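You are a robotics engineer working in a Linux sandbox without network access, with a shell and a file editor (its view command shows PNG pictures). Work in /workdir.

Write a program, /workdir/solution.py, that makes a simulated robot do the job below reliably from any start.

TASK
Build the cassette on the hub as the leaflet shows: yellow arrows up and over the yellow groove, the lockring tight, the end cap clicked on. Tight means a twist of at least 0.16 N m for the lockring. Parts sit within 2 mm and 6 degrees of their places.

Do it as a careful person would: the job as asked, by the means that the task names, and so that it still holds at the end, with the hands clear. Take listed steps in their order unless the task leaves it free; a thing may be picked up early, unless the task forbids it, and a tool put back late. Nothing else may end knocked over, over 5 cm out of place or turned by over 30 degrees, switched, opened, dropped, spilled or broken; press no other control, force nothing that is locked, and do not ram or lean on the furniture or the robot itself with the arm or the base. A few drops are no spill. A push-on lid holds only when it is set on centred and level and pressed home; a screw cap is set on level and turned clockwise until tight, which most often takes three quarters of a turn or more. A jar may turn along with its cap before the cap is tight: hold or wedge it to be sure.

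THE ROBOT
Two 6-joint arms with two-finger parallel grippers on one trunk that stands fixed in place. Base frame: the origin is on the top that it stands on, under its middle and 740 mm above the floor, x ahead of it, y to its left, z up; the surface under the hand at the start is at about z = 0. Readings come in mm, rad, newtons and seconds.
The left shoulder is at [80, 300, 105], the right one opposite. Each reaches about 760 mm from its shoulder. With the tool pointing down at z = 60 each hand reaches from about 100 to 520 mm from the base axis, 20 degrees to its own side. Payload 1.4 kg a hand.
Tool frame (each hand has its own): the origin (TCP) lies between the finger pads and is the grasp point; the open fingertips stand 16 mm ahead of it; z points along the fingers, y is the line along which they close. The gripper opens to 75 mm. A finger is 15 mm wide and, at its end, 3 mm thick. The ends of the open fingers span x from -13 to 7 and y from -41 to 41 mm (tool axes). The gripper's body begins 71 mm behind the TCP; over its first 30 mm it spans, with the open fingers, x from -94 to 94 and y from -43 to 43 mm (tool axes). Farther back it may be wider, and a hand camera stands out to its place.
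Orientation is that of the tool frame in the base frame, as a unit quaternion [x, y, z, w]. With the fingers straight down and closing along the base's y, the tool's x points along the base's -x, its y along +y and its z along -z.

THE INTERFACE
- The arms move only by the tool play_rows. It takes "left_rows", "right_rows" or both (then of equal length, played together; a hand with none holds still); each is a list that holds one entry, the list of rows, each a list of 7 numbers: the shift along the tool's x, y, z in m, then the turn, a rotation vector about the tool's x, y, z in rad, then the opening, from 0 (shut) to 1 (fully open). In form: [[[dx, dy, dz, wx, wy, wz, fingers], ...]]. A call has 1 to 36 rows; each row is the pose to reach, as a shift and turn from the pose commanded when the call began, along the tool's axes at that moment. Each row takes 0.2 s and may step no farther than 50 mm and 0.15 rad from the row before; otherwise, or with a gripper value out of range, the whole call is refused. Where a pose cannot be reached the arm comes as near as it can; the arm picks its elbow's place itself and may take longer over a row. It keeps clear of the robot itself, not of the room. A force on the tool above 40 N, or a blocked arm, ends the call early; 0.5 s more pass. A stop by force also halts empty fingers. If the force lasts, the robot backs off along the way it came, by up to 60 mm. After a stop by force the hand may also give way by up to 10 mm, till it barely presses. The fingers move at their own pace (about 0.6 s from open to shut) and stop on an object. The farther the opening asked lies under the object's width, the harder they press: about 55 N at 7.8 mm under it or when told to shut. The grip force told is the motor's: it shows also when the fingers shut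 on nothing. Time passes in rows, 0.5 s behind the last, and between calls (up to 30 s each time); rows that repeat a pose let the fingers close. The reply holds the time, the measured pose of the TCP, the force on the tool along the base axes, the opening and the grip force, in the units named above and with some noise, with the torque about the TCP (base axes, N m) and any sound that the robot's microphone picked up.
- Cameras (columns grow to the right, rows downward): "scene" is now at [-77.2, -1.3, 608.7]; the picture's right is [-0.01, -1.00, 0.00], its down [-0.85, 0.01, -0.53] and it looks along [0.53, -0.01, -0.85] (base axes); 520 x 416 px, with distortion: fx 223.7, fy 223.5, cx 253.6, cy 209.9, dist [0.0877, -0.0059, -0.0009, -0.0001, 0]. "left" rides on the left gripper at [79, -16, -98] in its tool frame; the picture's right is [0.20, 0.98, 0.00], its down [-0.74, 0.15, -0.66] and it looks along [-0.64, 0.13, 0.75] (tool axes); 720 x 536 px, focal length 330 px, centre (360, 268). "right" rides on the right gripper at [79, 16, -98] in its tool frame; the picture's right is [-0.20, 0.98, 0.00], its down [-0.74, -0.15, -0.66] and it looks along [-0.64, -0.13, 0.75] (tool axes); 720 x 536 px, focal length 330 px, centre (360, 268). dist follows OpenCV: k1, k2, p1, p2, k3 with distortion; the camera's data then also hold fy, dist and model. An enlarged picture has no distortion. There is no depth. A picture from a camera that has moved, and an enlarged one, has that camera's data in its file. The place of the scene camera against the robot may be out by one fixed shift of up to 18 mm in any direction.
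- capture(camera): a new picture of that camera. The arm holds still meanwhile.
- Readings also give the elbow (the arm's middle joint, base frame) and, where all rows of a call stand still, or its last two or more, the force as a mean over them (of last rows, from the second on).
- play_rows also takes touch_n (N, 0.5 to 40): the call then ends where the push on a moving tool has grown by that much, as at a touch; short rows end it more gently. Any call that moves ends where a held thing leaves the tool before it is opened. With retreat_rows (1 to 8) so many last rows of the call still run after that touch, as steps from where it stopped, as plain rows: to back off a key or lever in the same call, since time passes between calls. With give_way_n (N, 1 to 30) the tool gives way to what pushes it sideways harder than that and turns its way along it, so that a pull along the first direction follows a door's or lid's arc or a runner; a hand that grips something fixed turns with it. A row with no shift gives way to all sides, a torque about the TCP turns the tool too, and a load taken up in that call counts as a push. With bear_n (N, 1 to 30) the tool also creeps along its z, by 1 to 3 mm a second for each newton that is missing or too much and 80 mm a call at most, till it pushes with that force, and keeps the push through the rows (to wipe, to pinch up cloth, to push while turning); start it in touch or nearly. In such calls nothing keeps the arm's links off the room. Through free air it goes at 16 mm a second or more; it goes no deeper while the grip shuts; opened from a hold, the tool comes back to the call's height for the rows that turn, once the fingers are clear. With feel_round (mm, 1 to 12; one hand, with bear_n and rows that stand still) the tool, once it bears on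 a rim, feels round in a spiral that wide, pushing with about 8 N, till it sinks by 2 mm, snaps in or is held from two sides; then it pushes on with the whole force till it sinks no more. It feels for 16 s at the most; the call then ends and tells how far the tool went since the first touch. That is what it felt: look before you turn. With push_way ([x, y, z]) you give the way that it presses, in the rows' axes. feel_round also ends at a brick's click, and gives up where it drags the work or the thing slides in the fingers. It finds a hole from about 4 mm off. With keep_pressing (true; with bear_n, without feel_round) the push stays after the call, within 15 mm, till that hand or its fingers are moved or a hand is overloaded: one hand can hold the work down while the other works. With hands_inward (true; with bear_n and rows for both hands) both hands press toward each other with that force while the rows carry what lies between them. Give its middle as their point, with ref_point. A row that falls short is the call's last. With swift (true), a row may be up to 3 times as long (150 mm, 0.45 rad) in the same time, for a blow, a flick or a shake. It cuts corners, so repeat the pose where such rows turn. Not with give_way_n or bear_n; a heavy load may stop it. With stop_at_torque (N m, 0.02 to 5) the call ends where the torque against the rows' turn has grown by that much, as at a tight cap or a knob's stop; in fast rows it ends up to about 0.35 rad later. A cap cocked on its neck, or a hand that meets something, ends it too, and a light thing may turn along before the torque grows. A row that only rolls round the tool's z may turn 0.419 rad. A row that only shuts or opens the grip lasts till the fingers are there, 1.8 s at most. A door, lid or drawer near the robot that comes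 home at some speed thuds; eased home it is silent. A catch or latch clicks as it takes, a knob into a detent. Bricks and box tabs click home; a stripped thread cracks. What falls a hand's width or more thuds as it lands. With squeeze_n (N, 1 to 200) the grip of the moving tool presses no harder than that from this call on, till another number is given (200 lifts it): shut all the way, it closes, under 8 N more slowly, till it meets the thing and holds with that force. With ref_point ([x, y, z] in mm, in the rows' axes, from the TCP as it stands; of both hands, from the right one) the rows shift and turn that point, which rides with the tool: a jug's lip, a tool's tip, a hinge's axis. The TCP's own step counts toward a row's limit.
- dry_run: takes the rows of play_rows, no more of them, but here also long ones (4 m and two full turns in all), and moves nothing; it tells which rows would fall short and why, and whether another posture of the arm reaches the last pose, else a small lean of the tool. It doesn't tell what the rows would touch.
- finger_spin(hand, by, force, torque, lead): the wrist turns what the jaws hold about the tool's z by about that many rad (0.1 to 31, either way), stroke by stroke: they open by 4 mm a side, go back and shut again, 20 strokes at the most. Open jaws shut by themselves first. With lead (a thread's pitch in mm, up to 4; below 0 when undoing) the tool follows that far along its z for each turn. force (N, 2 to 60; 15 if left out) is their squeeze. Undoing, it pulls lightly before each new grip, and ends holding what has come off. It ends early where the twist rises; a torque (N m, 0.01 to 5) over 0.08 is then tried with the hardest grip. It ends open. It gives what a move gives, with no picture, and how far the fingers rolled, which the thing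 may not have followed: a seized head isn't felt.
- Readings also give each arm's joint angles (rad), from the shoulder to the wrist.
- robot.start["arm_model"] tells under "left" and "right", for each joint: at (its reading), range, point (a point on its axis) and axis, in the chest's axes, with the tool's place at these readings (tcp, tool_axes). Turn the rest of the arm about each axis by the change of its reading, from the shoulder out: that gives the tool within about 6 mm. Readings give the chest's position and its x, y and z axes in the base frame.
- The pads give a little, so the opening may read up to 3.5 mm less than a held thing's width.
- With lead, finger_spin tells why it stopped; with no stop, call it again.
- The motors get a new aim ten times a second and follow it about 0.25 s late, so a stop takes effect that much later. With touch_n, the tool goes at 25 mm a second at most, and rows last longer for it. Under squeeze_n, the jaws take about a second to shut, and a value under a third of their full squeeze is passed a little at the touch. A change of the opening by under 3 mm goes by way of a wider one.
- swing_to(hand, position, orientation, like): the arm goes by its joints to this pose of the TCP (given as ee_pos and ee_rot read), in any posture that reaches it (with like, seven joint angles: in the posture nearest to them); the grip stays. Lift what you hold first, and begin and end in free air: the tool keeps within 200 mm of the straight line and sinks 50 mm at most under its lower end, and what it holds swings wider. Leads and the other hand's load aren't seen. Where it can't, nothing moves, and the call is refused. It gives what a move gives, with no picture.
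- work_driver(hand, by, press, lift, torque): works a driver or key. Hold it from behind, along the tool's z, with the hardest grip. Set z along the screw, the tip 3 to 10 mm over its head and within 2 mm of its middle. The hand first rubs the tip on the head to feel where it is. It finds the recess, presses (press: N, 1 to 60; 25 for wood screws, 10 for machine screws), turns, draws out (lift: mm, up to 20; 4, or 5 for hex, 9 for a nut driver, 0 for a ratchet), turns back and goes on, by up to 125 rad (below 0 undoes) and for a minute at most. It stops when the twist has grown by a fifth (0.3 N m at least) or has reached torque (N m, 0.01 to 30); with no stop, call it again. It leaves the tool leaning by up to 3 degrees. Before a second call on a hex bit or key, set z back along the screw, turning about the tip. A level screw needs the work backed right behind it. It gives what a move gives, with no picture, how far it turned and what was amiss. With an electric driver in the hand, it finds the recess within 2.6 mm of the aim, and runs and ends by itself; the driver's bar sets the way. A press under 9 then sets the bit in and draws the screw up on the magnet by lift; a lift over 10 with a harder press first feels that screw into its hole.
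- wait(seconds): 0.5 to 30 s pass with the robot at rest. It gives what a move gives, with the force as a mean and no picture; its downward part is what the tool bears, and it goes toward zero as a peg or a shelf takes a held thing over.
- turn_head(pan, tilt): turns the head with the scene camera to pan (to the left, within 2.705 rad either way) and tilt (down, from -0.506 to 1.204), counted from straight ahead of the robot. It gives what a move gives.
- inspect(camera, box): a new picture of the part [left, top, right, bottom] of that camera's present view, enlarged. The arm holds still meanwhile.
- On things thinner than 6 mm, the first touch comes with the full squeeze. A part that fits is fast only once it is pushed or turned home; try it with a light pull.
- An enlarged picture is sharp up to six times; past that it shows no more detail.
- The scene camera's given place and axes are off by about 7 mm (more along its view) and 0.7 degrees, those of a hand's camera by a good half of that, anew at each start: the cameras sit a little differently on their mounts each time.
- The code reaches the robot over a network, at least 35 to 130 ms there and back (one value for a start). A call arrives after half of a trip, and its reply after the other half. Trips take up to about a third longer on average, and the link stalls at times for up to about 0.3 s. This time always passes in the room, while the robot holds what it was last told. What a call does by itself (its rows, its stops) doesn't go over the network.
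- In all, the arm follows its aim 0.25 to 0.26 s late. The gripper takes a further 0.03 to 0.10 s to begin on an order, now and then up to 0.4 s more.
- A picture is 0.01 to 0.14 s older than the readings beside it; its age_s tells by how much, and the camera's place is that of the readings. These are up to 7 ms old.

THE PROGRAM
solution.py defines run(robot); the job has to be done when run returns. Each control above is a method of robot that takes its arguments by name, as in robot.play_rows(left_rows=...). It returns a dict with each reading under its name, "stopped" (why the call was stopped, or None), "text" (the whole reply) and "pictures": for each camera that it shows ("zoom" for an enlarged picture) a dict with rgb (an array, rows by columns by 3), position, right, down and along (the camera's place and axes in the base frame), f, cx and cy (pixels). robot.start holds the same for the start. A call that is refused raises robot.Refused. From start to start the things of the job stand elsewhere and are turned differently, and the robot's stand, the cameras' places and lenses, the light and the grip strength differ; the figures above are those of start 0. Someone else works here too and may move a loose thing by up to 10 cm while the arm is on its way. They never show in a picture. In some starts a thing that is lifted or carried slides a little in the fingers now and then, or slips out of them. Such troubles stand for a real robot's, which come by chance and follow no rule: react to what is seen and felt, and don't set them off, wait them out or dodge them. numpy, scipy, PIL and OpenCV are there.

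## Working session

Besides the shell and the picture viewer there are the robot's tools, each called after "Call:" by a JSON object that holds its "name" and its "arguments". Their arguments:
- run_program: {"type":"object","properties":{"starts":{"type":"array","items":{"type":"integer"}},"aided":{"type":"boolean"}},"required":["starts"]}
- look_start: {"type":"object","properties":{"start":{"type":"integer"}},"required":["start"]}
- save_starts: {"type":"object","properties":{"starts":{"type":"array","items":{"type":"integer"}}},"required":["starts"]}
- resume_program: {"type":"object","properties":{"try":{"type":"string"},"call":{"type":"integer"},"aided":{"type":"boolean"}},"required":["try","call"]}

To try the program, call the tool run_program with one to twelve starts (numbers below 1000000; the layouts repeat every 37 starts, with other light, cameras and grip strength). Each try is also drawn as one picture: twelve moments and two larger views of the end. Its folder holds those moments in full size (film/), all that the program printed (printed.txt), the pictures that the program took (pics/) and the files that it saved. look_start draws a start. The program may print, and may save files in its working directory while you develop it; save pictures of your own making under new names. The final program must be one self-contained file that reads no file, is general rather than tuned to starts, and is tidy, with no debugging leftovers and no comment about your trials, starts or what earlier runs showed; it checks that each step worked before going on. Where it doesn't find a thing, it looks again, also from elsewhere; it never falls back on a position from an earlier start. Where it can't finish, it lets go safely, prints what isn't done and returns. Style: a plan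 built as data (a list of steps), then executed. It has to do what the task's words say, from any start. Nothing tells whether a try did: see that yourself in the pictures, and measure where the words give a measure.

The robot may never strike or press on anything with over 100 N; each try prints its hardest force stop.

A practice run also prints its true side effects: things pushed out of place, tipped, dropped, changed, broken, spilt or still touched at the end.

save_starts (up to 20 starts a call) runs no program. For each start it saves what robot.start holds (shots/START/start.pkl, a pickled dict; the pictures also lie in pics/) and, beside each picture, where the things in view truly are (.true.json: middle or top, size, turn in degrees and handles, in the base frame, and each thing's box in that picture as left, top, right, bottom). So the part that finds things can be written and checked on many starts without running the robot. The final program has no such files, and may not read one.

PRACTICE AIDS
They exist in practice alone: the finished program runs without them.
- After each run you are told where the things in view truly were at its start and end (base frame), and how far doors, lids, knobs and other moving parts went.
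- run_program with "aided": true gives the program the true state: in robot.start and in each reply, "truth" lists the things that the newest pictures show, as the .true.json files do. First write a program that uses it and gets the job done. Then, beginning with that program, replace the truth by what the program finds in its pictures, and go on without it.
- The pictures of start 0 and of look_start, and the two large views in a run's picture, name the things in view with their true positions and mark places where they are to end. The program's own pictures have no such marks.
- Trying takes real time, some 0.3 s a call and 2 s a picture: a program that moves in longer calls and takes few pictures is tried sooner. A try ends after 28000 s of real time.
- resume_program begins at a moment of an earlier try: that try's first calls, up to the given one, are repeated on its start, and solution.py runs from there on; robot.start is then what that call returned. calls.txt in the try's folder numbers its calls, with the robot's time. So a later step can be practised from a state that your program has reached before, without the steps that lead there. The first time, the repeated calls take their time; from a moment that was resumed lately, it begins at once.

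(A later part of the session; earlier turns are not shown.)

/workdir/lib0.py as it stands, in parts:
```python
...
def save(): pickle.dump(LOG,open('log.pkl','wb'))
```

View /workdir/pics/m.png

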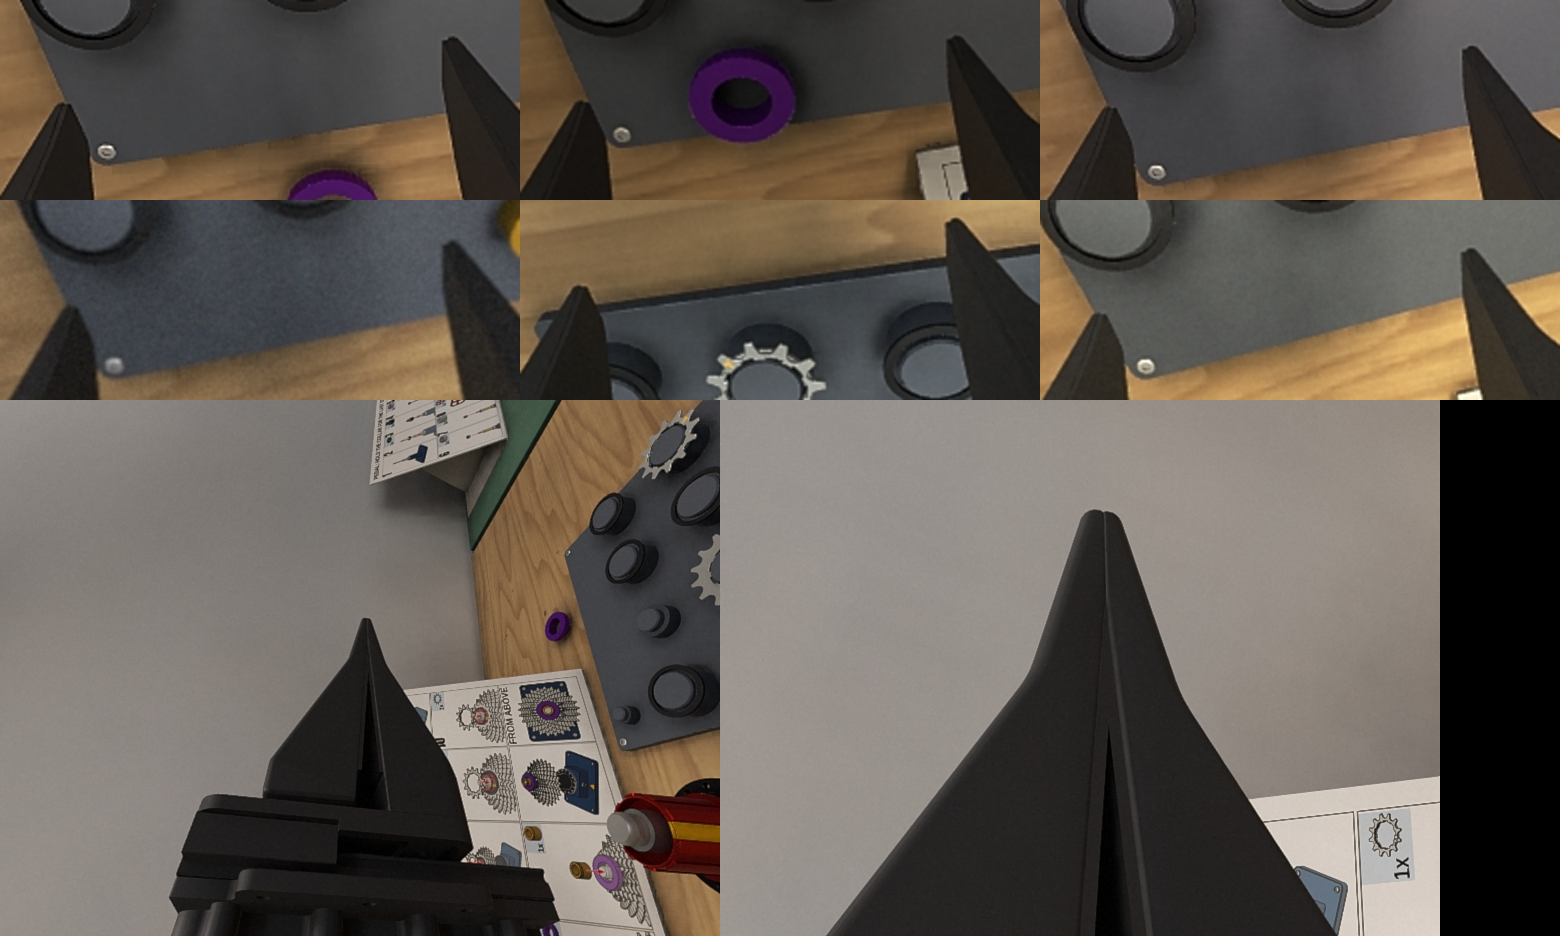

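```bash
cd /workdir; ls; cat lib0.py; cat aik.py
```

```text
G.pkl
V.pkl
aik.py
ba1.py
ba2.py
ba3.py
ba3m.py
ba4.py
ba5.py
c1.pkl
eng.py
kin.py
lib0.py
mont.py
obs.pkl
pics
r1.py
r2.py
rect.py
runs
shots
solution.py
start0
t1.py
top.py
import numpy as np, pickle, time
from scipy.spatial.transform import Rotation as Rot
np.set_printoptions(precision=2,suppress=True,linewidth=150)
def rv(v): 
    v=np.asarray(v,float); a=np.linalg.norm(v)
    if a<1e-12: return np.eye(3)
    k=v/a; K=np.array([[0,-k[2],k[1]],[k[2],0,-k[0]],[-k[1],k[0],0]])
    return np.eye(3)+np.sin(a)*K+(1-np.cos(a))*K@K
def logr(R): return Rot.from_matrix(R).as_rotvec()
DOWN=np.diag([-1.,1,-1])
def Rz(d): return rv([0,0,np.radians(d)])
def Ry(d): return rv([0,np.radians(d),0])
def Rx(d): return rv([np.radians(d),0,0])
J=[0,1,3,4,5,6]
class Kin:
    def __init__(s,start,hand):
        m=start['arm_model'][hand]; c=np.array(start['chest position'])
        s.at=np.array(m['at'])[J]; s.rng=np.array(m['range'])[J]
        s.pt=np.array(m['point'])[J]+[0,0,105.0]; s.ax=np.array(m['axis'])[J]; s.ax/=np.linalg.norm(s.ax,axis=1)[:,None]
        s.tcp=np.array(m['tcp'])+[0,0,105.0]; s.R=Rot.from_matrix(np.array(m['tool_axes']).T).as_matrix()
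    def fk(s,q,full=False):
        R=np.eye(3); t=np.zeros(3); P=[];A=[]
        for i in range(6):
            P.append(R@s.pt[i]+t); A.append(R@s.ax[i])
            Ri=rv(s.ax[i]*(q[i]-s.at[i])); t=t+R@(s.pt[i]-Ri@s.pt[i]); R=R@Ri
        p=R@s.tcp+t; Rt=R@s.R
        return (p,Rt,np.array(P),np.array(A)) if full else (p,Rt)
    def ik(s,p,R,q0,it=100,margin=0.0):
        q=np.array(q0,float)
        for _ in range(it):
            pp,RR,P,A=s.fk(q,True)
            e=np.r_[p-pp,200*logr(R@RR.T)]
            if np.linalg.norm(e)<0.005: break
            Jm=np.vstack([np.cross(A,pp-P).T,200*A.T])
            d=Jm.T@np.linalg.solve(Jm@Jm.T+25*np.eye(6),e)
            d*=min(1,0.5/np.abs(d).max())
            q=np.clip(q+d,s.rng[:,0]+margin,s.rng[:,1]-margin)
        return q,np.linalg.norm(e)
LOG=[]
class Arm:
    def __init__(s,robot,h):
        s.r=robot;s.h=h;s.k=Kin(robot.start if 'arm_model' in robot.start else START,h);s.read(robot.start);s.cp=s.p.copy();s.cR=s.R.copy();s.cq=s.q.copy();s.g=min(1,s.w/75)
    def read(s,r):
        h=s.h;s.p=np.array(r[h+'_ee_pos']);s.R=Rot.from_quat(r[h+'_ee_rot']).as_matrix()
        s.f=np.array(r[h+'_contact_force']);s.tq=np.array(r[h+'_wrist_torque']);s.w=r[h+'_width'];s.q=np.array(r[h+'_joint angles'])[J];s.last=r
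    def sync(s,dz=3):
        p=s.p+[0,0,dz];R=s.R
        r=s.r.swing_to(hand=s.h,position=[float(x) for x in p],orientation=[float(x) for x in Rot.from_matrix(R).as_quat()],like=s.last[s.h+'_joint angles'])
        s.cp=p;s.cR=R;s.cq=s.k.ik(p,R,s.q)[0];s.read(r)
    def rows(s,poses,**kw):
        for i in range(0,len(poses),36):
            ps=poses[i:i+36];q=s.cq
            for p,R,g in ps:
                q,e=s.k.ik(np.array(p),R,q,margin=0.005)
                if e>0.3: raise ValueError(f'unreachable {p} {q} {e}')
            rows=[[*map(float,s.cR.T@(np.array(p)-s.cp)/1000),*map(float,logr(s.cR.T@R)),float(g)] for p,R,g in ps]
            r=s.r.play_rows(**{s.h+'_rows':[rows]},**kw);s.read(r)
            s.cp=np.array(ps[-1][0],float);s.cR=ps[-1][1].copy();s.g=ps[-1][2];s.cq=q
            if 'out of reach' in r['text']: print('!!',[l for l in r['text'].split('\n') if 'reach' in l])
            if r['stopped']:
                print('STOP',r['stopped']);s.cp=s.p.copy();s.cR=s.R.copy();s.cq=s.q.copy();break
        return r
    def go(s,p=None,R=None,g=None,step=30,hold=0,**kw):
        p=s.cp if p is None else np.array(p,float);R=s.cR if R is None else R;g=s.g if g is None else g
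        w=logr(R@s.cR.T);n=int(max(1,np.ceil(np.linalg.norm(p-s.cp)/step),np.ceil(np.linalg.norm(w)/0.14)))
        P=[(s.cp+(p-s.cp)*k/n,rv(w*k/n)@s.cR,g) for k in range(1,n+1)]+[(p,R,g)]*hold
        return s.rows(P,**kw)
    def goq(s,q,g=None,hold=0,**kw):
        g=s.g if g is None else g;q=np.array(q,float);n=1
        while True:
            P=[s.k.fk(s.cq+(q-s.cq)*k/n) for k in range(n+1)]
            if all(np.linalg.norm(a[0]-b[0])<40 and np.linalg.norm(logr(a[1]@b[1].T))<0.14 for a,b in zip(P,P[1:])): break
            n+=1
        return s.rows([(p,R,g) for p,R in P[1:]+[P[-1]]*hold],**kw)
    def show(s,t=''):
        print(t,'cmd',s.cp,'err',s.p-s.cp,'rot',np.degrees(logr(s.R@s.cR.T)),'dq',1000*(s.q-s.cq),'f',s.f,'w',s.w)
    def pic(s,P=None,z=1,tag=''):
        if z==1: r=s.r.capture(camera=s.h);pic=r['pictures'][s.h];s.pic0=pic
        else:
            u,v=proj(s.pic0,P) if len(P)==3 else P;w,h=360/z,268/z
            u=np.clip(u,w,720-w);v=np.clip(v,h,536-h)
            r=s.r.inspect(camera=s.h,box=[float(u-w),float(v-h),float(u+w),float(v+h)]);pic=r['pictures']['zoom']
        LOG.append(dict(hand=s.h,pic=pic,p=s.p,R=s.R,q=s.q,cq=s.cq,w=s.w,z=z,tag=tag,truth=r.get('truth')));return pic
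def proj(pic,P):
    d=np.asarray(P,float)-pic['position'];z=d@pic['along']
    return np.stack([pic['cx']+pic['f']*(d@pic['right'])/z,pic['cy']+pic['f']*(d@pic['down'])/z],-1)
def save(): pickle.dump(LOG,open('log.pkl','wb'))
from lib0 import *
# closed form model
LO=np.array([-2.58309,-1.53589,0.03491,-1.53589,0.03491,-2.05949]);HI=np.array([3.01942,2.05949,3.05433,1.53589,3.10669,2.05949])
s0=pickle.load(open('/workdir/shots/0/start.pkl','rb'));KK={h:Kin(s0,h) for h in('left','right')}
def aik(h,p,R):
    sg=1 if h=='right' else -1;base=np.array([59.8,-300*sg,0]);out=[]
    w=p-R@np.array([44.05,0,166.3])-base
    for back in(0,1):
        a=np.arctan2(w[1],w[0])+back*np.pi;a=(a+np.pi)%(2*np.pi)-np.pi
        Ra=rv([0,0,a]);M=Ra.T@R;wl=Ra.T@w;z=M[:,2]
        q5=np.arccos(np.clip(sg*z[1],-1,1));pitch=np.arctan2(-z[2],z[0])
        c=np.array([wl[0]-20-74.0*np.cos(pitch),wl[2]-105.1+74.0*np.sin(pitch)])
        D=np.linalg.norm(c);l1=264.0;l2=np.hypot(245,60);be=np.arctan2(60,245)
        cs=(D*D-l1*l1-l2*l2)/(2*l1*l2)
        if abs(cs)>1: continue
        el=np.arccos(cs);q2=np.arctan2(c[0],c[1])-np.arctan2(l2*np.sin(el),l1+l2*np.cos(el));q3=el+be
        q4=(pitch-(q2+q3-np.pi/2)+np.pi)%(2*np.pi)-np.pi
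        q=np.array([sg*a,q2,q3,q4,q5,0]);R0=KK[h].fk(q)[1];d=R0.T@R;q[5]=sg*np.arctan2(d[1,0],d[0,0])
        out.append((np.minimum(q-LO,HI-q).min(),q))
    return max(out,key=lambda t:t[0]) if out else (-9,np.zeros(6))
if __name__=='__main__':
    rng=np.random.default_rng(0)
    for h in KK:
        for _ in range(3):
            q=rng.uniform(LO*.6,HI*.6);q[2]=1.5;p,R=KK[h].fk(q);print(q,aik(h,p,R))
```

```bash
cd /workdir; cat eng.py; cat ba5.py; cat ba3m.py; cat ba2.py | head -60; cat solution.py | tail -60
```

```text
from lib0 import *
import cv2
def feat(p,blur=0.8):
    if 'F' not in p: p['F']=cv2.GaussianBlur(np.sqrt(p['rgb'].astype(np.float32)+4),(0,0),blur)
    return p['F']
def profile(F,uv,n,reach,along=(-1.5,0,1.5)):
    s=np.arange(-reach-1,reach+1.01,.5);t=np.c_[-n[:,1],n[:,0]];acc=0
    for a in along:
        xy=(uv[:,None]+s[None,:,None]*n[:,None]+a*t[:,None]-.5).astype(np.float32)
        acc=acc+cv2.remap(F,xy[...,0],xy[...,1],cv2.INTER_LINEAR,borderMode=cv2.BORDER_REPLICATE)
    acc=acc/len(along);return s[1:-1],acc[:,2:]-acc[:,:-2]
def peaks(s,g,K=4):
    m=np.zeros_like(g);m[:,1:-1]=np.where((g[:,1:-1]>g[:,:-2])&(g[:,1:-1]>=g[:,2:]),g[:,1:-1],0)
    i=np.clip(np.argsort(-m,1)[:,:K],1,len(s)-2);r=np.arange(len(g))[:,None]
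    a,b,c=g[r,i-1],g[r,i],g[r,i+1];d=np.clip(.5*(a-c)/np.minimum(a-2*b+c,-1e-6),-1,1)
    return s[i]+.5*d,m[r,i]
def circ(c,r,n=48,a0=0,a1=360):
    a=np.radians(a0+(a1-a0)*(np.arange(n)+.5)/n);e=np.c_[np.cos(a),np.sin(a),0*a]
    return np.array(c)+r*e,np.c_[-e[:,1],e[:,0],0*a]
def line(a,b,n):
    a=np.array(a,float);b=np.array(b,float);t=(np.arange(n)[:,None]+.5)/n
    return a+t*(b-a),np.tile((b-a)/np.linalg.norm(b-a),(n,1))
def hidden(P,eye,cyls):
    h=np.zeros(len(P),bool);d=eye-P
    for x,y,r,z0,z1 in cyls:
        t0=(z0-P[:,2])/d[:,2];t1=(z1-P[:,2])/d[:,2];lo=np.maximum(np.minimum(t0,t1),.004);hi=np.minimum(np.maximum(t0,t1),1)
        o=P[:,:2]-[x,y];t=np.clip(-(o*d[:,:2]).sum(1)/(d[:,:2]**2).sum(1),lo,hi)
        h|=(lo<hi)&(np.linalg.norm(o+t[:,None]*d[:,:2],axis=1)<r)
    return h
from ba2 import *
from eng import *
from ba3m import fingermask
import sys,os
F=[l for l in L if l['z']==1];Z=[l for l in L if l['z']!=1]
s,C=pickle.load(open('c1.pkl','rb'))
G=dict(hx=350,hy=-30,px=40,py=59.5,pz=6,sx=34.2,sy=53.4,sr=3.6,tx0=224,tx1=485,ty0=-382,ty1=-112.5,tz=6,tm=6,rx0=252,rx1=419,ry0=72,ry1=307,
 spo=21.2,spz=26.5,por=15,poz=28.5,flr=29,flz=96,rbr=20,rbz=101,tur=16.2,tir=15,tuz=138.5,cor=8.5,coz=141,str=6,stz=151)
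if os.path.exists('G.pkl'): G0,C=pickle.load(open('G.pkl','rb'));G.update(G0)
for a in sys.argv[2:]: k,v=a.split('=');G[k]=float(v)
K=list(G)
SP=[(256,-210),(256,-350),(328,-140),(328,-280),(400,-140),(400,-280),(400,-350)];PO=SP+[(256,-140),(328,-210),(328,-350),(256,-280)]
def model(g):
    M=[];hx,hy=g['hx'],g['hy']
    def plate(x0,x1,y0,y1,z):
        for a,b in(((x0+7,y0),(x1-7,y0)),((x1,y0+7),(x1,y1-7)),((x1-7,y1),(x0+7,y1)),((x0,y1-7),(x0,y0+7))):
            M.append((*line((*a,z),(*b,z),24),'far'))
    plate(hx-g['px'],hx+g['px'],hy-g['py'],hy+g['py'],g['pz']);plate(g['tx0'],g['tx1'],g['ty0'],g['ty1'],g['tz']);plate(g['rx0'],g['rx1'],g['ry0'],g['ry1'],g['tz'])
    m=g['tm']
    for c in [(hx+a*g['sx'],hy+b*g['sy'],g['pz']+.3) for a in(-1,1) for b in(-1,1)]: M.append((*circ(c,g['sr'],12),'in'))
    for c in [(x,y,g['tz']+.3) for x in(g['tx0']+m,g['tx1']-m) for y in(g['ty0']+m,g['ty1']-m)]+[(x,y,g['tz']+.3) for x in(g['rx0']+m,g['rx1']-m) for y in(g['ry0']+m,g['ry1']-m)]: M.append((*circ(c,g['sr'],12),'in'))
    for c in SP: M.append((*circ((*c,g['spz']),g['spo'],24),'far'))
    for c in PO: M.append((*circ((*c,g['poz']),g['por'],24),'in'))
    M.append((*circ((hx,hy,g['flz']),g['flr']),'far'));M.append((*circ((hx,hy,g['rbz']),g['rbr']),'far'))
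    M.append((*circ((hx,hy,g['tuz']),g['tir']),'any'));M.append((*circ((hx,hy,g['coz']),g['cor']),'in'));M.append((*circ((hx,hy,g['stz']),g['str']),'far'))
    return np.vstack([m[0] for m in M]),np.vstack([m[1] for m in M]),np.concatenate([[m[2]]*len(m[0]) for m in M])
def setup(g,l,c,parent):
    p=cam(l['pic'],c);P,T,kind=model(g);uv=proj(p,P);t=proj(p,P+T*.1)-uv;t/=np.linalg.norm(t,axis=1)[:,None];n=np.c_[t[:,1],-t[:,0]]
    out=np.cross(T,[0,0,1.]);n*=np.sign(((proj(p,P+out*.1)-uv)*n).sum(1))[:,None]
    ok=((P-p['position'])@p['along']>20)&(uv>3).all(1)&(uv[:,0]<717)&(uv[:,1]<533)
    u0=np.clip(proj(cam(parent['pic'],c),P),0,[719,535]).astype(int);ok&=fingermask(p,l['hand'])[u0[:,1],u0[:,0]]==0
    ok&=(kind!='far')|(((p['position']-P)*out).sum(1)<0)
    hx,hy=g['hx'],g['hy']
    ok&=~hidden(P,p['position'],[(hx,hy,g['flr']-.3,g['flz']-3,g['flz']-.3),(hx,hy,29,20,40),(hx,hy,18,20,g['rbz']-1),(hx,hy,17,90,g['tuz']-1),(hx,hy,g['cor']-.3,90,g['coz']-.3),(hx,hy,g['str']-.3,90,g['stz']-1)]+[(*c,20.5,6,26) for c in PO])
    return P,uv,n,ok,kind
if __name__=='__main__':
  V=[(l,i,l) for i,l in enumerate(F)]+[(l,i,F[i]) for i,l in enumerate(Z)]
  g0=np.array([G[k] for k in K]);x=np.r_[g0,C.ravel()];nk=len(K)
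  for sig in eval(sys.argv[1]):
    g=dict(zip(K,x));H=np.zeros((len(x),)*2);b=np.zeros(len(x));tot=[]
    P0=model(g)[0];dP=[(model({**g,k:g[k]+.01})[0]-P0)/.01 for k in K]
    for l,i,par in V:
        c=x[nk+6*i:nk+6*i+6];P,uv,n,ok,kind=setup(g,l,c,par);P,uv,n,kind=P[ok],uv[ok],n[ok],kind[ok];p=cam(l['pic'],c)
        if len(P)<3: continue
        sg=sig*l['z']**.7;s,d=profile(feat(l['pic']),uv,n,3*sg+1)
        st=np.where((kind=='in')[:,None],-d.sum(2)/1.7,np.linalg.norm(d,axis=2));o,w=peaks(s,st)
        w=np.maximum(w-.1,0)**1.5*np.exp(-.5*(o/sg)**2);k=w.argmax(1);r=o[np.arange(len(o)),k];w=w.max(1);w=w/(w+.3)/(1+(r/sg)**2)
        Jm=np.zeros((len(P),len(x)))
        for j in range(nk): Jm[:,j]=((proj(p,P+.01*dP[j][ok])-uv)*n).sum(1)/.01
        for j in range(6):
            e=np.zeros(6);e[j]=1e-2 if j<3 else 1e-5;Jm[:,nk+6*i+j]=((proj(cam(l['pic'],c+e),P)-uv)*n).sum(1)/e[j]
        w=w/l['z']**.7;H+=Jm.T@(w[:,None]*Jm);b+=Jm.T@(w*r);tot.append(np.median(np.abs(r[w>.1])) if (w>.1).any() else 9)
    W=np.r_[np.ones(nk)/2**2,np.tile([1/15**2]*3+[1/.1**2]*3,len(F))];W[K.index('spz')]=W[K.index('spo')]=W[K.index('pz')]=1e5
    x=x+np.linalg.solve(H+np.diag(W),b-W*(x-np.r_[g0,0*C.ravel()]))
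  G=dict(zip(K,x));C=x[nk:].reshape(-1,6);print({k:round(float(v),2) for k,v in G.items()});print(np.c_[C[:,:3],np.degrees(C[:,3:]),np.reshape(tot[-26:],(2,-1)).T if len(tot)==26 else np.zeros(13)])
  pickle.dump((G,C),open('G.pkl','wb'))
  for k,(l,i,par) in enumerate(V):
    P,uv,n,ok,kind=setup(G,l,C[i],par);im=l['pic']['rgb'].copy()
    for u,v in uv[ok]: cv2.circle(im,(int((u-.5)*16),int((v-.5)*16)),16,(0,255,0),-1,cv2.LINE_AA,4)
    Image.fromarray(im).save(f'pics/o{k}.png')
import numpy as np,cv2
def fingermask(p,hand):
    m=np.zeros((536,720),np.uint8)
    for poly in ([(274,238),(284,260),(300,432),(362,432),(378,472),(505,466),(460,215),(466,205),(650,355),(682,395),(615,490),(620,536),(170,536),(165,500),(102,480),(150,368)],):
        P=np.array(poly);
        if hand=='left': P[:,0]=720-P[:,0]
        cv2.fillPoly(m,[P],1)
    return cv2.dilate(m,np.ones((9,9)))
from ba1 import *
L=pickle.load(open('runs/009_start0/log.pkl','rb'))
S=np.array([[350+a,-30+b,7] for a in(-34,34) for b in(-53,53)]+[[x,y,7] for x in(230,480) for y in(-118,-377)]+[[x,y,7] for x in(257,413) for y in(77,301)],float)
def cam(p,x):
    R=rv(x[3:]);q=dict(p);q['position']=p['position']+x[:3]
    for k in('right','down','along'): q[k]=R@p[k]
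    return q
def blobs(p,r):
    g=p['rgb'].min(2).astype(np.float32);g=np.log(g+20)
    d=cv2.GaussianBlur(g,(0,0),r*.6)-cv2.GaussianBlur(g,(0,0),r*1.5)
    m=(d==cv2.dilate(d,np.ones((7,7))))&(d>0.15);v,u=np.nonzero(m);return np.c_[u,v]+.5,d[v,u]
if __name__=='__main__':
  ims=[]
  for l in L:
    if l['z']!=1: continue
    p=l['pic'];im=p['rgb'].copy();uv=proj(p,S)
    for (u,v),s in zip(uv,S):
        if (s-p['position'])@p['along']>0 and abs(u)<2000 and abs(v)<2000: cv2.circle(im,(int(u),int(v)),8,(0,255,0),1)
    ims.append(im)
  Image.fromarray(np.vstack([np.hstack([ims[0],ims[3]]),np.hstack([ims[7],ims[11]])])).save('pics/m.png')
        p=s.p+[0,0,dz];R=s.R
        r=s.r.swing_to(hand=s.h,position=[float(x) for x in p],orientation=[float(x) for x in Rot.from_matrix(R).as_quat()],like=s.last[s.h+'_joint angles'])
        s.cp=p;s.cR=R;s.cq=s.k.ik(p,R,s.q)[0];s.read(r)
    def rows(s,poses,**kw):
        for i in range(0,len(poses),36):
            ps=poses[i:i+36];q=s.cq
            for p,R,g in ps:
                q,e=s.k.ik(np.array(p),R,q,margin=0.005)
                if e>0.3: raise ValueError(f'unreachable {p} {q} {e}')
            rows=[[*map(float,s.cR.T@(np.array(p)-s.cp)/1000),*map(float,logr(s.cR.T@R)),float(g)] for p,R,g in ps]
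            r=s.r.play_rows(**{s.h+'_rows':[rows]},**kw);s.read(r)
            s.cp=np.array(ps[-1][0],float);s.cR=ps[-1][1].copy();s.g=ps[-1][2];s.cq=q
            if 'out of reach' in r['text']: print('!!',[l for l in r['text'].split('\n') if 'reach' in l])
            if r['stopped']:
                print('STOP',r['stopped']);s.cp=s.p.copy();s.cR=s.R.copy();s.cq=s.q.copy();break
        return r
    def go(s,p=None,R=None,g=None,step=30,hold=0,**kw):
        p=s.cp if p is None else np.array(p,float);R=s.cR if R is None else R;g=s.g if g is None else g
        w=logr(R@s.cR.T);n=int(max(1,np.ceil(np.linalg.norm(p-s.cp)/step),np.ceil(np.linalg.norm(w)/0.14)))
        P=[(s.cp+(p-s.cp)*k/n,rv(w*k/n)@s.cR,g) for k in range(1,n+1)]+[(p,R,g)]*hold
        return s.rows(P,**kw)
    def goq(s,q,g=None,hold=0,**kw):
        g=s.g if g is None else g;q=np.array(q,float);n=1
        while True:
            P=[s.k.fk(s.cq+(q-s.cq)*k/n) for k in range(n+1)]
            if all(np.linalg.norm(a[0]-b[0])<40 and np.linalg.norm(logr(a[1]@b[1].T))<0.14 for a,b in zip(P,P[1:])): break
            n+=1
        return s.rows([(p,R,g) for p,R in P[1:]+[P[-1]]*hold],**kw)
    def show(s,t=''):
        print(t,'cmd',s.cp,'err',s.p-s.cp,'rot',np.degrees(logr(s.R@s.cR.T)),'dq',1000*(s.q-s.cq),'f',s.f,'w',s.w)
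    def pic(s,P=None,z=1,tag=''):
        if z==1: r=s.r.capture(camera=s.h);pic=r['pictures'][s.h];s.pic0=pic
        else:
            u,v=proj(s.pic0,P) if len(P)==3 else P;w,h=360/z,268/z
            u=np.clip(u,w,720-w);v=np.clip(v,h,536-h)
            r=s.r.inspect(camera=s.h,box=[float(u-w),float(v-h),float(u+w),float(v+h)]);pic=r['pictures']['zoom']
        LOG.append(dict(hand=s.h,pic=pic,p=s.p,R=s.R,q=s.q,cq=s.cq,w=s.w,z=z,tag=tag,truth=r.get('truth')));return pic
def proj(pic,P):
    d=np.asarray(P,float)-pic['position'];z=d@pic['along']
    return np.stack([pic['cx']+pic['f']*(d@pic['right'])/z,pic['cy']+pic['f']*(d@pic['down'])/z],-1)
def save(): pickle.dump(LOG,open('log.pkl','wb'))
def run(robot):
    A=Arm(robot,'right');A.sync()
    A.goq([A.q[0],0,1.5,1.2,1.57,0])
    p0=np.array([340,-60,190.]);R0=Rz(30)@Ry(-25)@DOWN
    q0,e=A.k.ik(p0,R0,[.7,.3,1.3,1.1,1.57,0]);A.goq(q0,hold=2)
    D=[]
    def rec(tag): D.append((tag,A.cp-p0,A.p-p0,np.degrees(logr(A.R@R0.T)),1000*(A.k.ik(A.p,A.R,A.q)[0]-A.cq),A.f,A.last['clock']))
    for ax in (0,1,2):
        for a in list(np.arange(0,2.1,.25))+list(np.arange(1.75,-2.1,-.25)):
            A.go(p0+np.eye(3)[ax]*a);rec('ax%d'%ax)
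    for t in range(4):
        A.go(p0+[0,0,15]);rec('up')
        A.go(p0,step=[15,5,2,1][t],hold=[0,2,2,2][t]);rec('down%d'%t)
        for k in range(5):
            A.go(A.cp+.6*(p0-A.p));rec('fix')
    for t in range(3):
        A.go(p0+[0,0,10]);rec('up')
        for k in range(9,-1,-1): A.go(p0+[0,0,k]);rec('desc')
    pickle.dump(D,open('D.pkl','wb'))
```

View /workdir/start0/pics/000_scene.png

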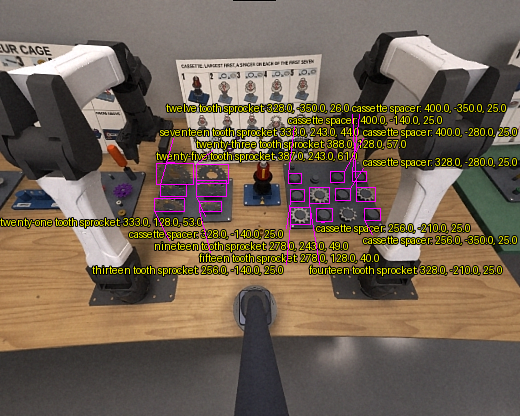

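```bash
cd /workdir; ls runs runs/009_start0/pics runs/00[5-8]*/pics; cat shots/0/pics/000_scene.true.json | head -60; python -c "
import pickle
s=pickle.load(open('shots/0/start.pkl','rb'))
print(s.keys()); print(s['text'][:3000]); print({k:(v if k!='rgb' else v.shape) for k,v in s['pictures']['scene'].items()})
print(s['arm_model']['right'])
"
```

```text
runs:
002_start1
005_start0
006_start0
007_start0
008_start0
009_start0
010_start0
011_start0
012_start0

runs/005_start0/pics:
000_left.json
000_left.png
000_right.json
000_right.png
000_scene.json
000_scene.png
001_zoom.json
001_zoom.png
002_zoom.json
002_zoom.png
003_zoom.json
003_zoom.png
004_zoom.json
004_zoom.png
005_zoom.json
005_zoom.png
006_zoom.json
006_zoom.png
007_zoom.json
007_zoom.png

runs/006_start0/pics:
000_left.json
000_left.png
000_right.json
000_right.png
000_scene.json
000_scene.png

runs/007_start0/pics:
000_left.json
000_left.png
000_right.json
000_right.png
000_scene.json
000_scene.png
003_right.json
003_right.png
004_zoom.json
004_zoom.png
006_right.json
006_right.png
007_zoom.json
007_zoom.png
011_right.json
011_right.png
012_zoom.json
012_zoom.png
014_right.json
014_right.png
015_zoom.json
015_zoom.png
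017_right.json
017_right.png

runs/008_start0/pics:
000_left.json
000_left.png
000_right.json
000_right.png
000_scene.json
000_scene.png
006_right.json
006_right.png

runs/009_start0/pics:
000_left.json
000_left.png
000_right.json
000_right.png
000_scene.json
000_scene.png
006_right.json
006_right.png
007_zoom.json
007_zoom.png
012_right.json
012_right.png
013_zoom.json
013_zoom.png
017_right.json
017_right.png
018_zoom.json
018_zoom.png
024_right.json
024_right.png
025_zoom.json
025_zoom.png
030_right.json
030_right.png
031_zoom.json
031_zoom.png
036_right.json
036_right.png
037_zoom.json
037_zoom.png
042_right.json
042_right.png
043_zoom.json
043_zoom.png
052_left.json
052_left.png
053_zoom.json
053_zoom.png
058_left.json
058_left.png
059_zoom.json
059_zoom.png
064_left.json
064_left.png
065_zoom.json
065_zoom.png
070_left.json
070_left.png
071_zoom.json
071_zoom.png
076_left.json
076_left.png
077_zoom.json
077_zoom.png
082_left.json
082_left.png
083_zoom.json
083_zoom.png
{"time_s": 0.0, "things": [{"name": "twenty-five tooth sprocket", "centre": [387.0, 243.0, 61.0], "size": [105.0, 105.0, 2.0], "yaw": 90.0, "tilt": 91, "foot_top_z": [8.0, 113.0], "box": [156, 163, 193, 184]}, {"name": "cassette spacer", "centre": [256.0, -210.0, 25.0], "size": [43.0, 42.0, 2.0], "yaw": -90.0, "tilt": 0, "foot_top_z": [24.0, 27.0], "box": [316, 208, 332, 221]}, {"name": "twenty-three tooth sprocket", "centre": [388.0, 128.0, 57.0], "size": [97.0, 97.0, 2.0], "yaw": 90.0, "tilt": 90, "foot_top_z": [7.0, 106.0], "box": [196, 164, 228, 183]}, {"name": "cassette spacer", "centre": [256.0, -350.0, 25.0], "size": [43.0, 42.0, 2.0], "yaw": -90.0, "tilt": 0, "foot_top_z": [24.0, 27.0], "box": [364, 208, 380, 220]}, {"name": "twenty-one tooth sprocket", "centre": [333.0, 128.0, 53.0], "size":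 [89.0, 89.0, 2.0], "yaw": 90.0, "tilt": 90, "foot_top_z": [7.0, 98.0], "box": [196, 180, 226, 196]}, {"name": "cassette spacer", "centre": [328.0, -140.0, 25.0], "size": [43.0, 42.0, 2.0], "yaw": -90.0, "tilt": 0, "foot_top_z": [24.0, 27.0], "box": [290, 189, 304, 201]}, {"name": "nineteen tooth sprocket", "centre": [278.0, 243.0, 49.0], "size": [81.0, 81.0, 2.0], "yaw": 90.0, "tilt": 90, "foot_top_z": [8.0, 89.0], "box": [154, 198, 184, 211]}, {"name": "cassette spacer", "centre": [328.0, -280.0, 25.0], "size": [43.0, 42.0, 2.0], "yaw": -90.0, "tilt": 0, "foot_top_z": [24.0, 27.0], "box": [335, 188, 350, 200]}, {"name": "seventeen tooth sprocket", "centre": [333.0, 243.0, 44.0], "size": [73.0, 73.0, 2.0], "yaw": 90.0, "tilt": 90, "foot_top_z": [8.0, 81.0], "box": [160, 184, 186, 196]}, {"name": "cassette spacer", "centre": [400.0, -140.0, 25.0], "size": [43.0, 42.0, 2.0], "yaw": -90.0, "tilt": 0, "foot_top_z": [24.0, 27.0], "box": [288, 173, 301, 183]}, {"name": "fifteen tooth sprocket", "centre": [278.0, 128.0, 40.0], "size": [65.0, 65.0, 2.0], "yaw": 90.0, "tilt": 90, "foot_top_z": [7.0, 73.0], "box": [199, 201, 221, 211]}, {"name": "cassette spacer", "centre": [400.0, -280.0, 25.0], "size": [43.0, 42.0, 2.0], "yaw": -90.0, "tilt": 0, "foot_top_z": [24.0, 27.0], "box": [330, 171, 344, 182]}, {"name": "fourteen tooth sprocket", "centre": [328.0, -210.0, 25.0], "size": [61.0, 61.0, 2.0], "yaw": -122.0, "tilt": 0, "foot_top_z": [24.0, 26.0], "box": [309, 187, 329, 203]}, {"name": "cassette spacer", "centre": [400.0, -350.0, 25.0], "size": [43.0, 42.0, 2.0], "yaw": -90.0, "tilt": 0, "foot_top_z": [24.0, 27.0], "box": [352, 171, 366, 181]}, {"name": "thirteen tooth sprocket", "centre": [256.0, -140.0, 25.0], "size": [57.0, 57.0, 2.0], "yaw": -99.0, "tilt": 0, "foot_top_z":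 [24.0, 26.0], "box": [290, 207, 310, 224]}, {"name": "twelve tooth sprocket", "centre": [328.0, -350.0, 26.0], "size": [53.0, 53.0, 4.0], "yaw": -76.0, "tilt": 0, "foot_top_z": [24.0, 28.0], "box": [356, 187, 375, 201]}]}dict_keys(['stopped', 'text', 'clock', 'left_ee_pos', 'left_ee_rot', 'left_contact_force', 'left_wrist_torque', 'left_width', 'left_gripper_force', 'left_joint angles', 'left_elbow', 'right_ee_pos', 'right_ee_rot', 'right_contact_force', 'right_wrist_torque', 'right_width', 'right_gripper_force', 'right_joint angles', 'right_elbow', 'chest position', 'chest axes', 'head pan, tilt', 'pictures', 'arm_model'])
clock: 0.0
left_ee_pos: [397.6, 298.1, 111.9]
left_ee_rot: [-0.002, 1.0, -0.002, -0.011]
left_contact_force: [0.2, 0.1, 1.0]
left_wrist_torque: [0.0, -0.01, 0.0]
left_width: 75.0
left_gripper_force: 0.1
left_joint angles: [0.002, 0.45, 0.0, 1.328, 1.386, 1.567, 0.009]
left_elbow: [195.1, 300.0, 342.9]
right_ee_pos: [398.3, -296.4, 119.1]
right_ee_rot: [0.0, 1.0, 0.003, -0.015]
right_contact_force: [0.4, 1.0, -0.7]
right_wrist_torque: [0.02, -0.03, 0.03]
right_width: 75.0
right_gripper_force: 0.1
right_joint angles: [0.007, 0.463, 0.0, 1.281, 1.426, 1.566, 0.007]
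right_elbow: [198.0, -299.0, 341.0]
chest position: [-0.2, -0.0, 105.1]
chest axes: [[1.0, 0.0, 0.0], [0.0, 1.0, 0.0], [0.0, 0.0, 1.0]]
head pan, tilt: [-0.016, 1.012]
{'position': array([-77.2,  -1.3, 608.7]), 'right': array([-0.0149, -0.9999,  0.    ]), 'down': array([-0.848 ,  0.0127, -0.5298]), 'along': array([ 0.5297, -0.0079, -0.8481]), 'f': 223.7, 'cx': 253.6, 'cy': 209.9, 'fy': 223.5, 'dist': array([ 0.0877, -0.0059, -0.0009, -0.0001,  0.    ]), 'model': 'radial', 'age_s': 0.03, 'rgb': (416, 520, 3)}
{'at': [0.00646, 0.46304, 0.0, 1.28177, 1.42628, 1.56486, 0.00733], 'range': [[-2.58309, 3.01942], [-1.53589, 2.05949], [0.0, 0.0], [0.03491, 3.05433], [-1.53589, 1.53589], [0.03491, 3.10669], [-2.05949, 2.05949]], 'point': [[60.0, -300.0, -40.9], [80.0, -299.8, 0.0], [80.0, -299.8, 0.0], [197.9, -299.1, 236.2], [449.6, -297.5, 252.9], [486.9, -297.3, 177.8], [446.4, -297.3, 143.7]], 'axis': [[0.0, 0.0, 1.0], [-0.0064, 1.0, 0.0], [0.0, 0.0, 0.0], [-0.0064, 1.0, 0.0], [-0.0064, 1.0, 0.0], [-0.9995, -0.0064, 0.0295], [-0.0295, 0.0058, -0.9995]], 'slides': [False, False, False, False, False, False, False], 'tcp': [398.5, -296.5, 14.0], 'tool_axes': [[-0.9996, 0.0008, 0.0295], [0.001, 1.0, 0.0057], [-0.0295, 0.0058, -0.9995]]}
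```

```bash
cd /workdir; python -c "
import pickle,numpy as np
from PIL import Image
L=pickle.load(open('runs/009_start0/log.pkl','rb'))
F=[l for l in L if l['z']==1]
print([(l['hand'],l['p'].round()) for l in F])
ims=[l['pic']['rgb'] for l in F]
Image.fromarray(np.vstack([np.hstack([ims[0],ims[3]]),np.hstack([ims[7],ims[11]])])).save('pics/m.png')
"
```

```text
[('right', array([343., -16., 194.])), ('right', array([372., -41., 203.])), ('right', array([354., -36., 234.])), ('right', array([328., -79., 200.])), ('right', array([ 303., -169.,  189.])), ('right', array([ 299., -275.,  175.])), ('right', array([ 378., -238.,  177.])), ('left', array([327., -22., 204.])), ('left', array([323.,  20., 211.])), ('left', array([325.,  26., 188.])), ('left', array([272., 204., 191.])), ('left', array([338., 204., 188.])), ('left', array([348., 136., 174.]))]
```

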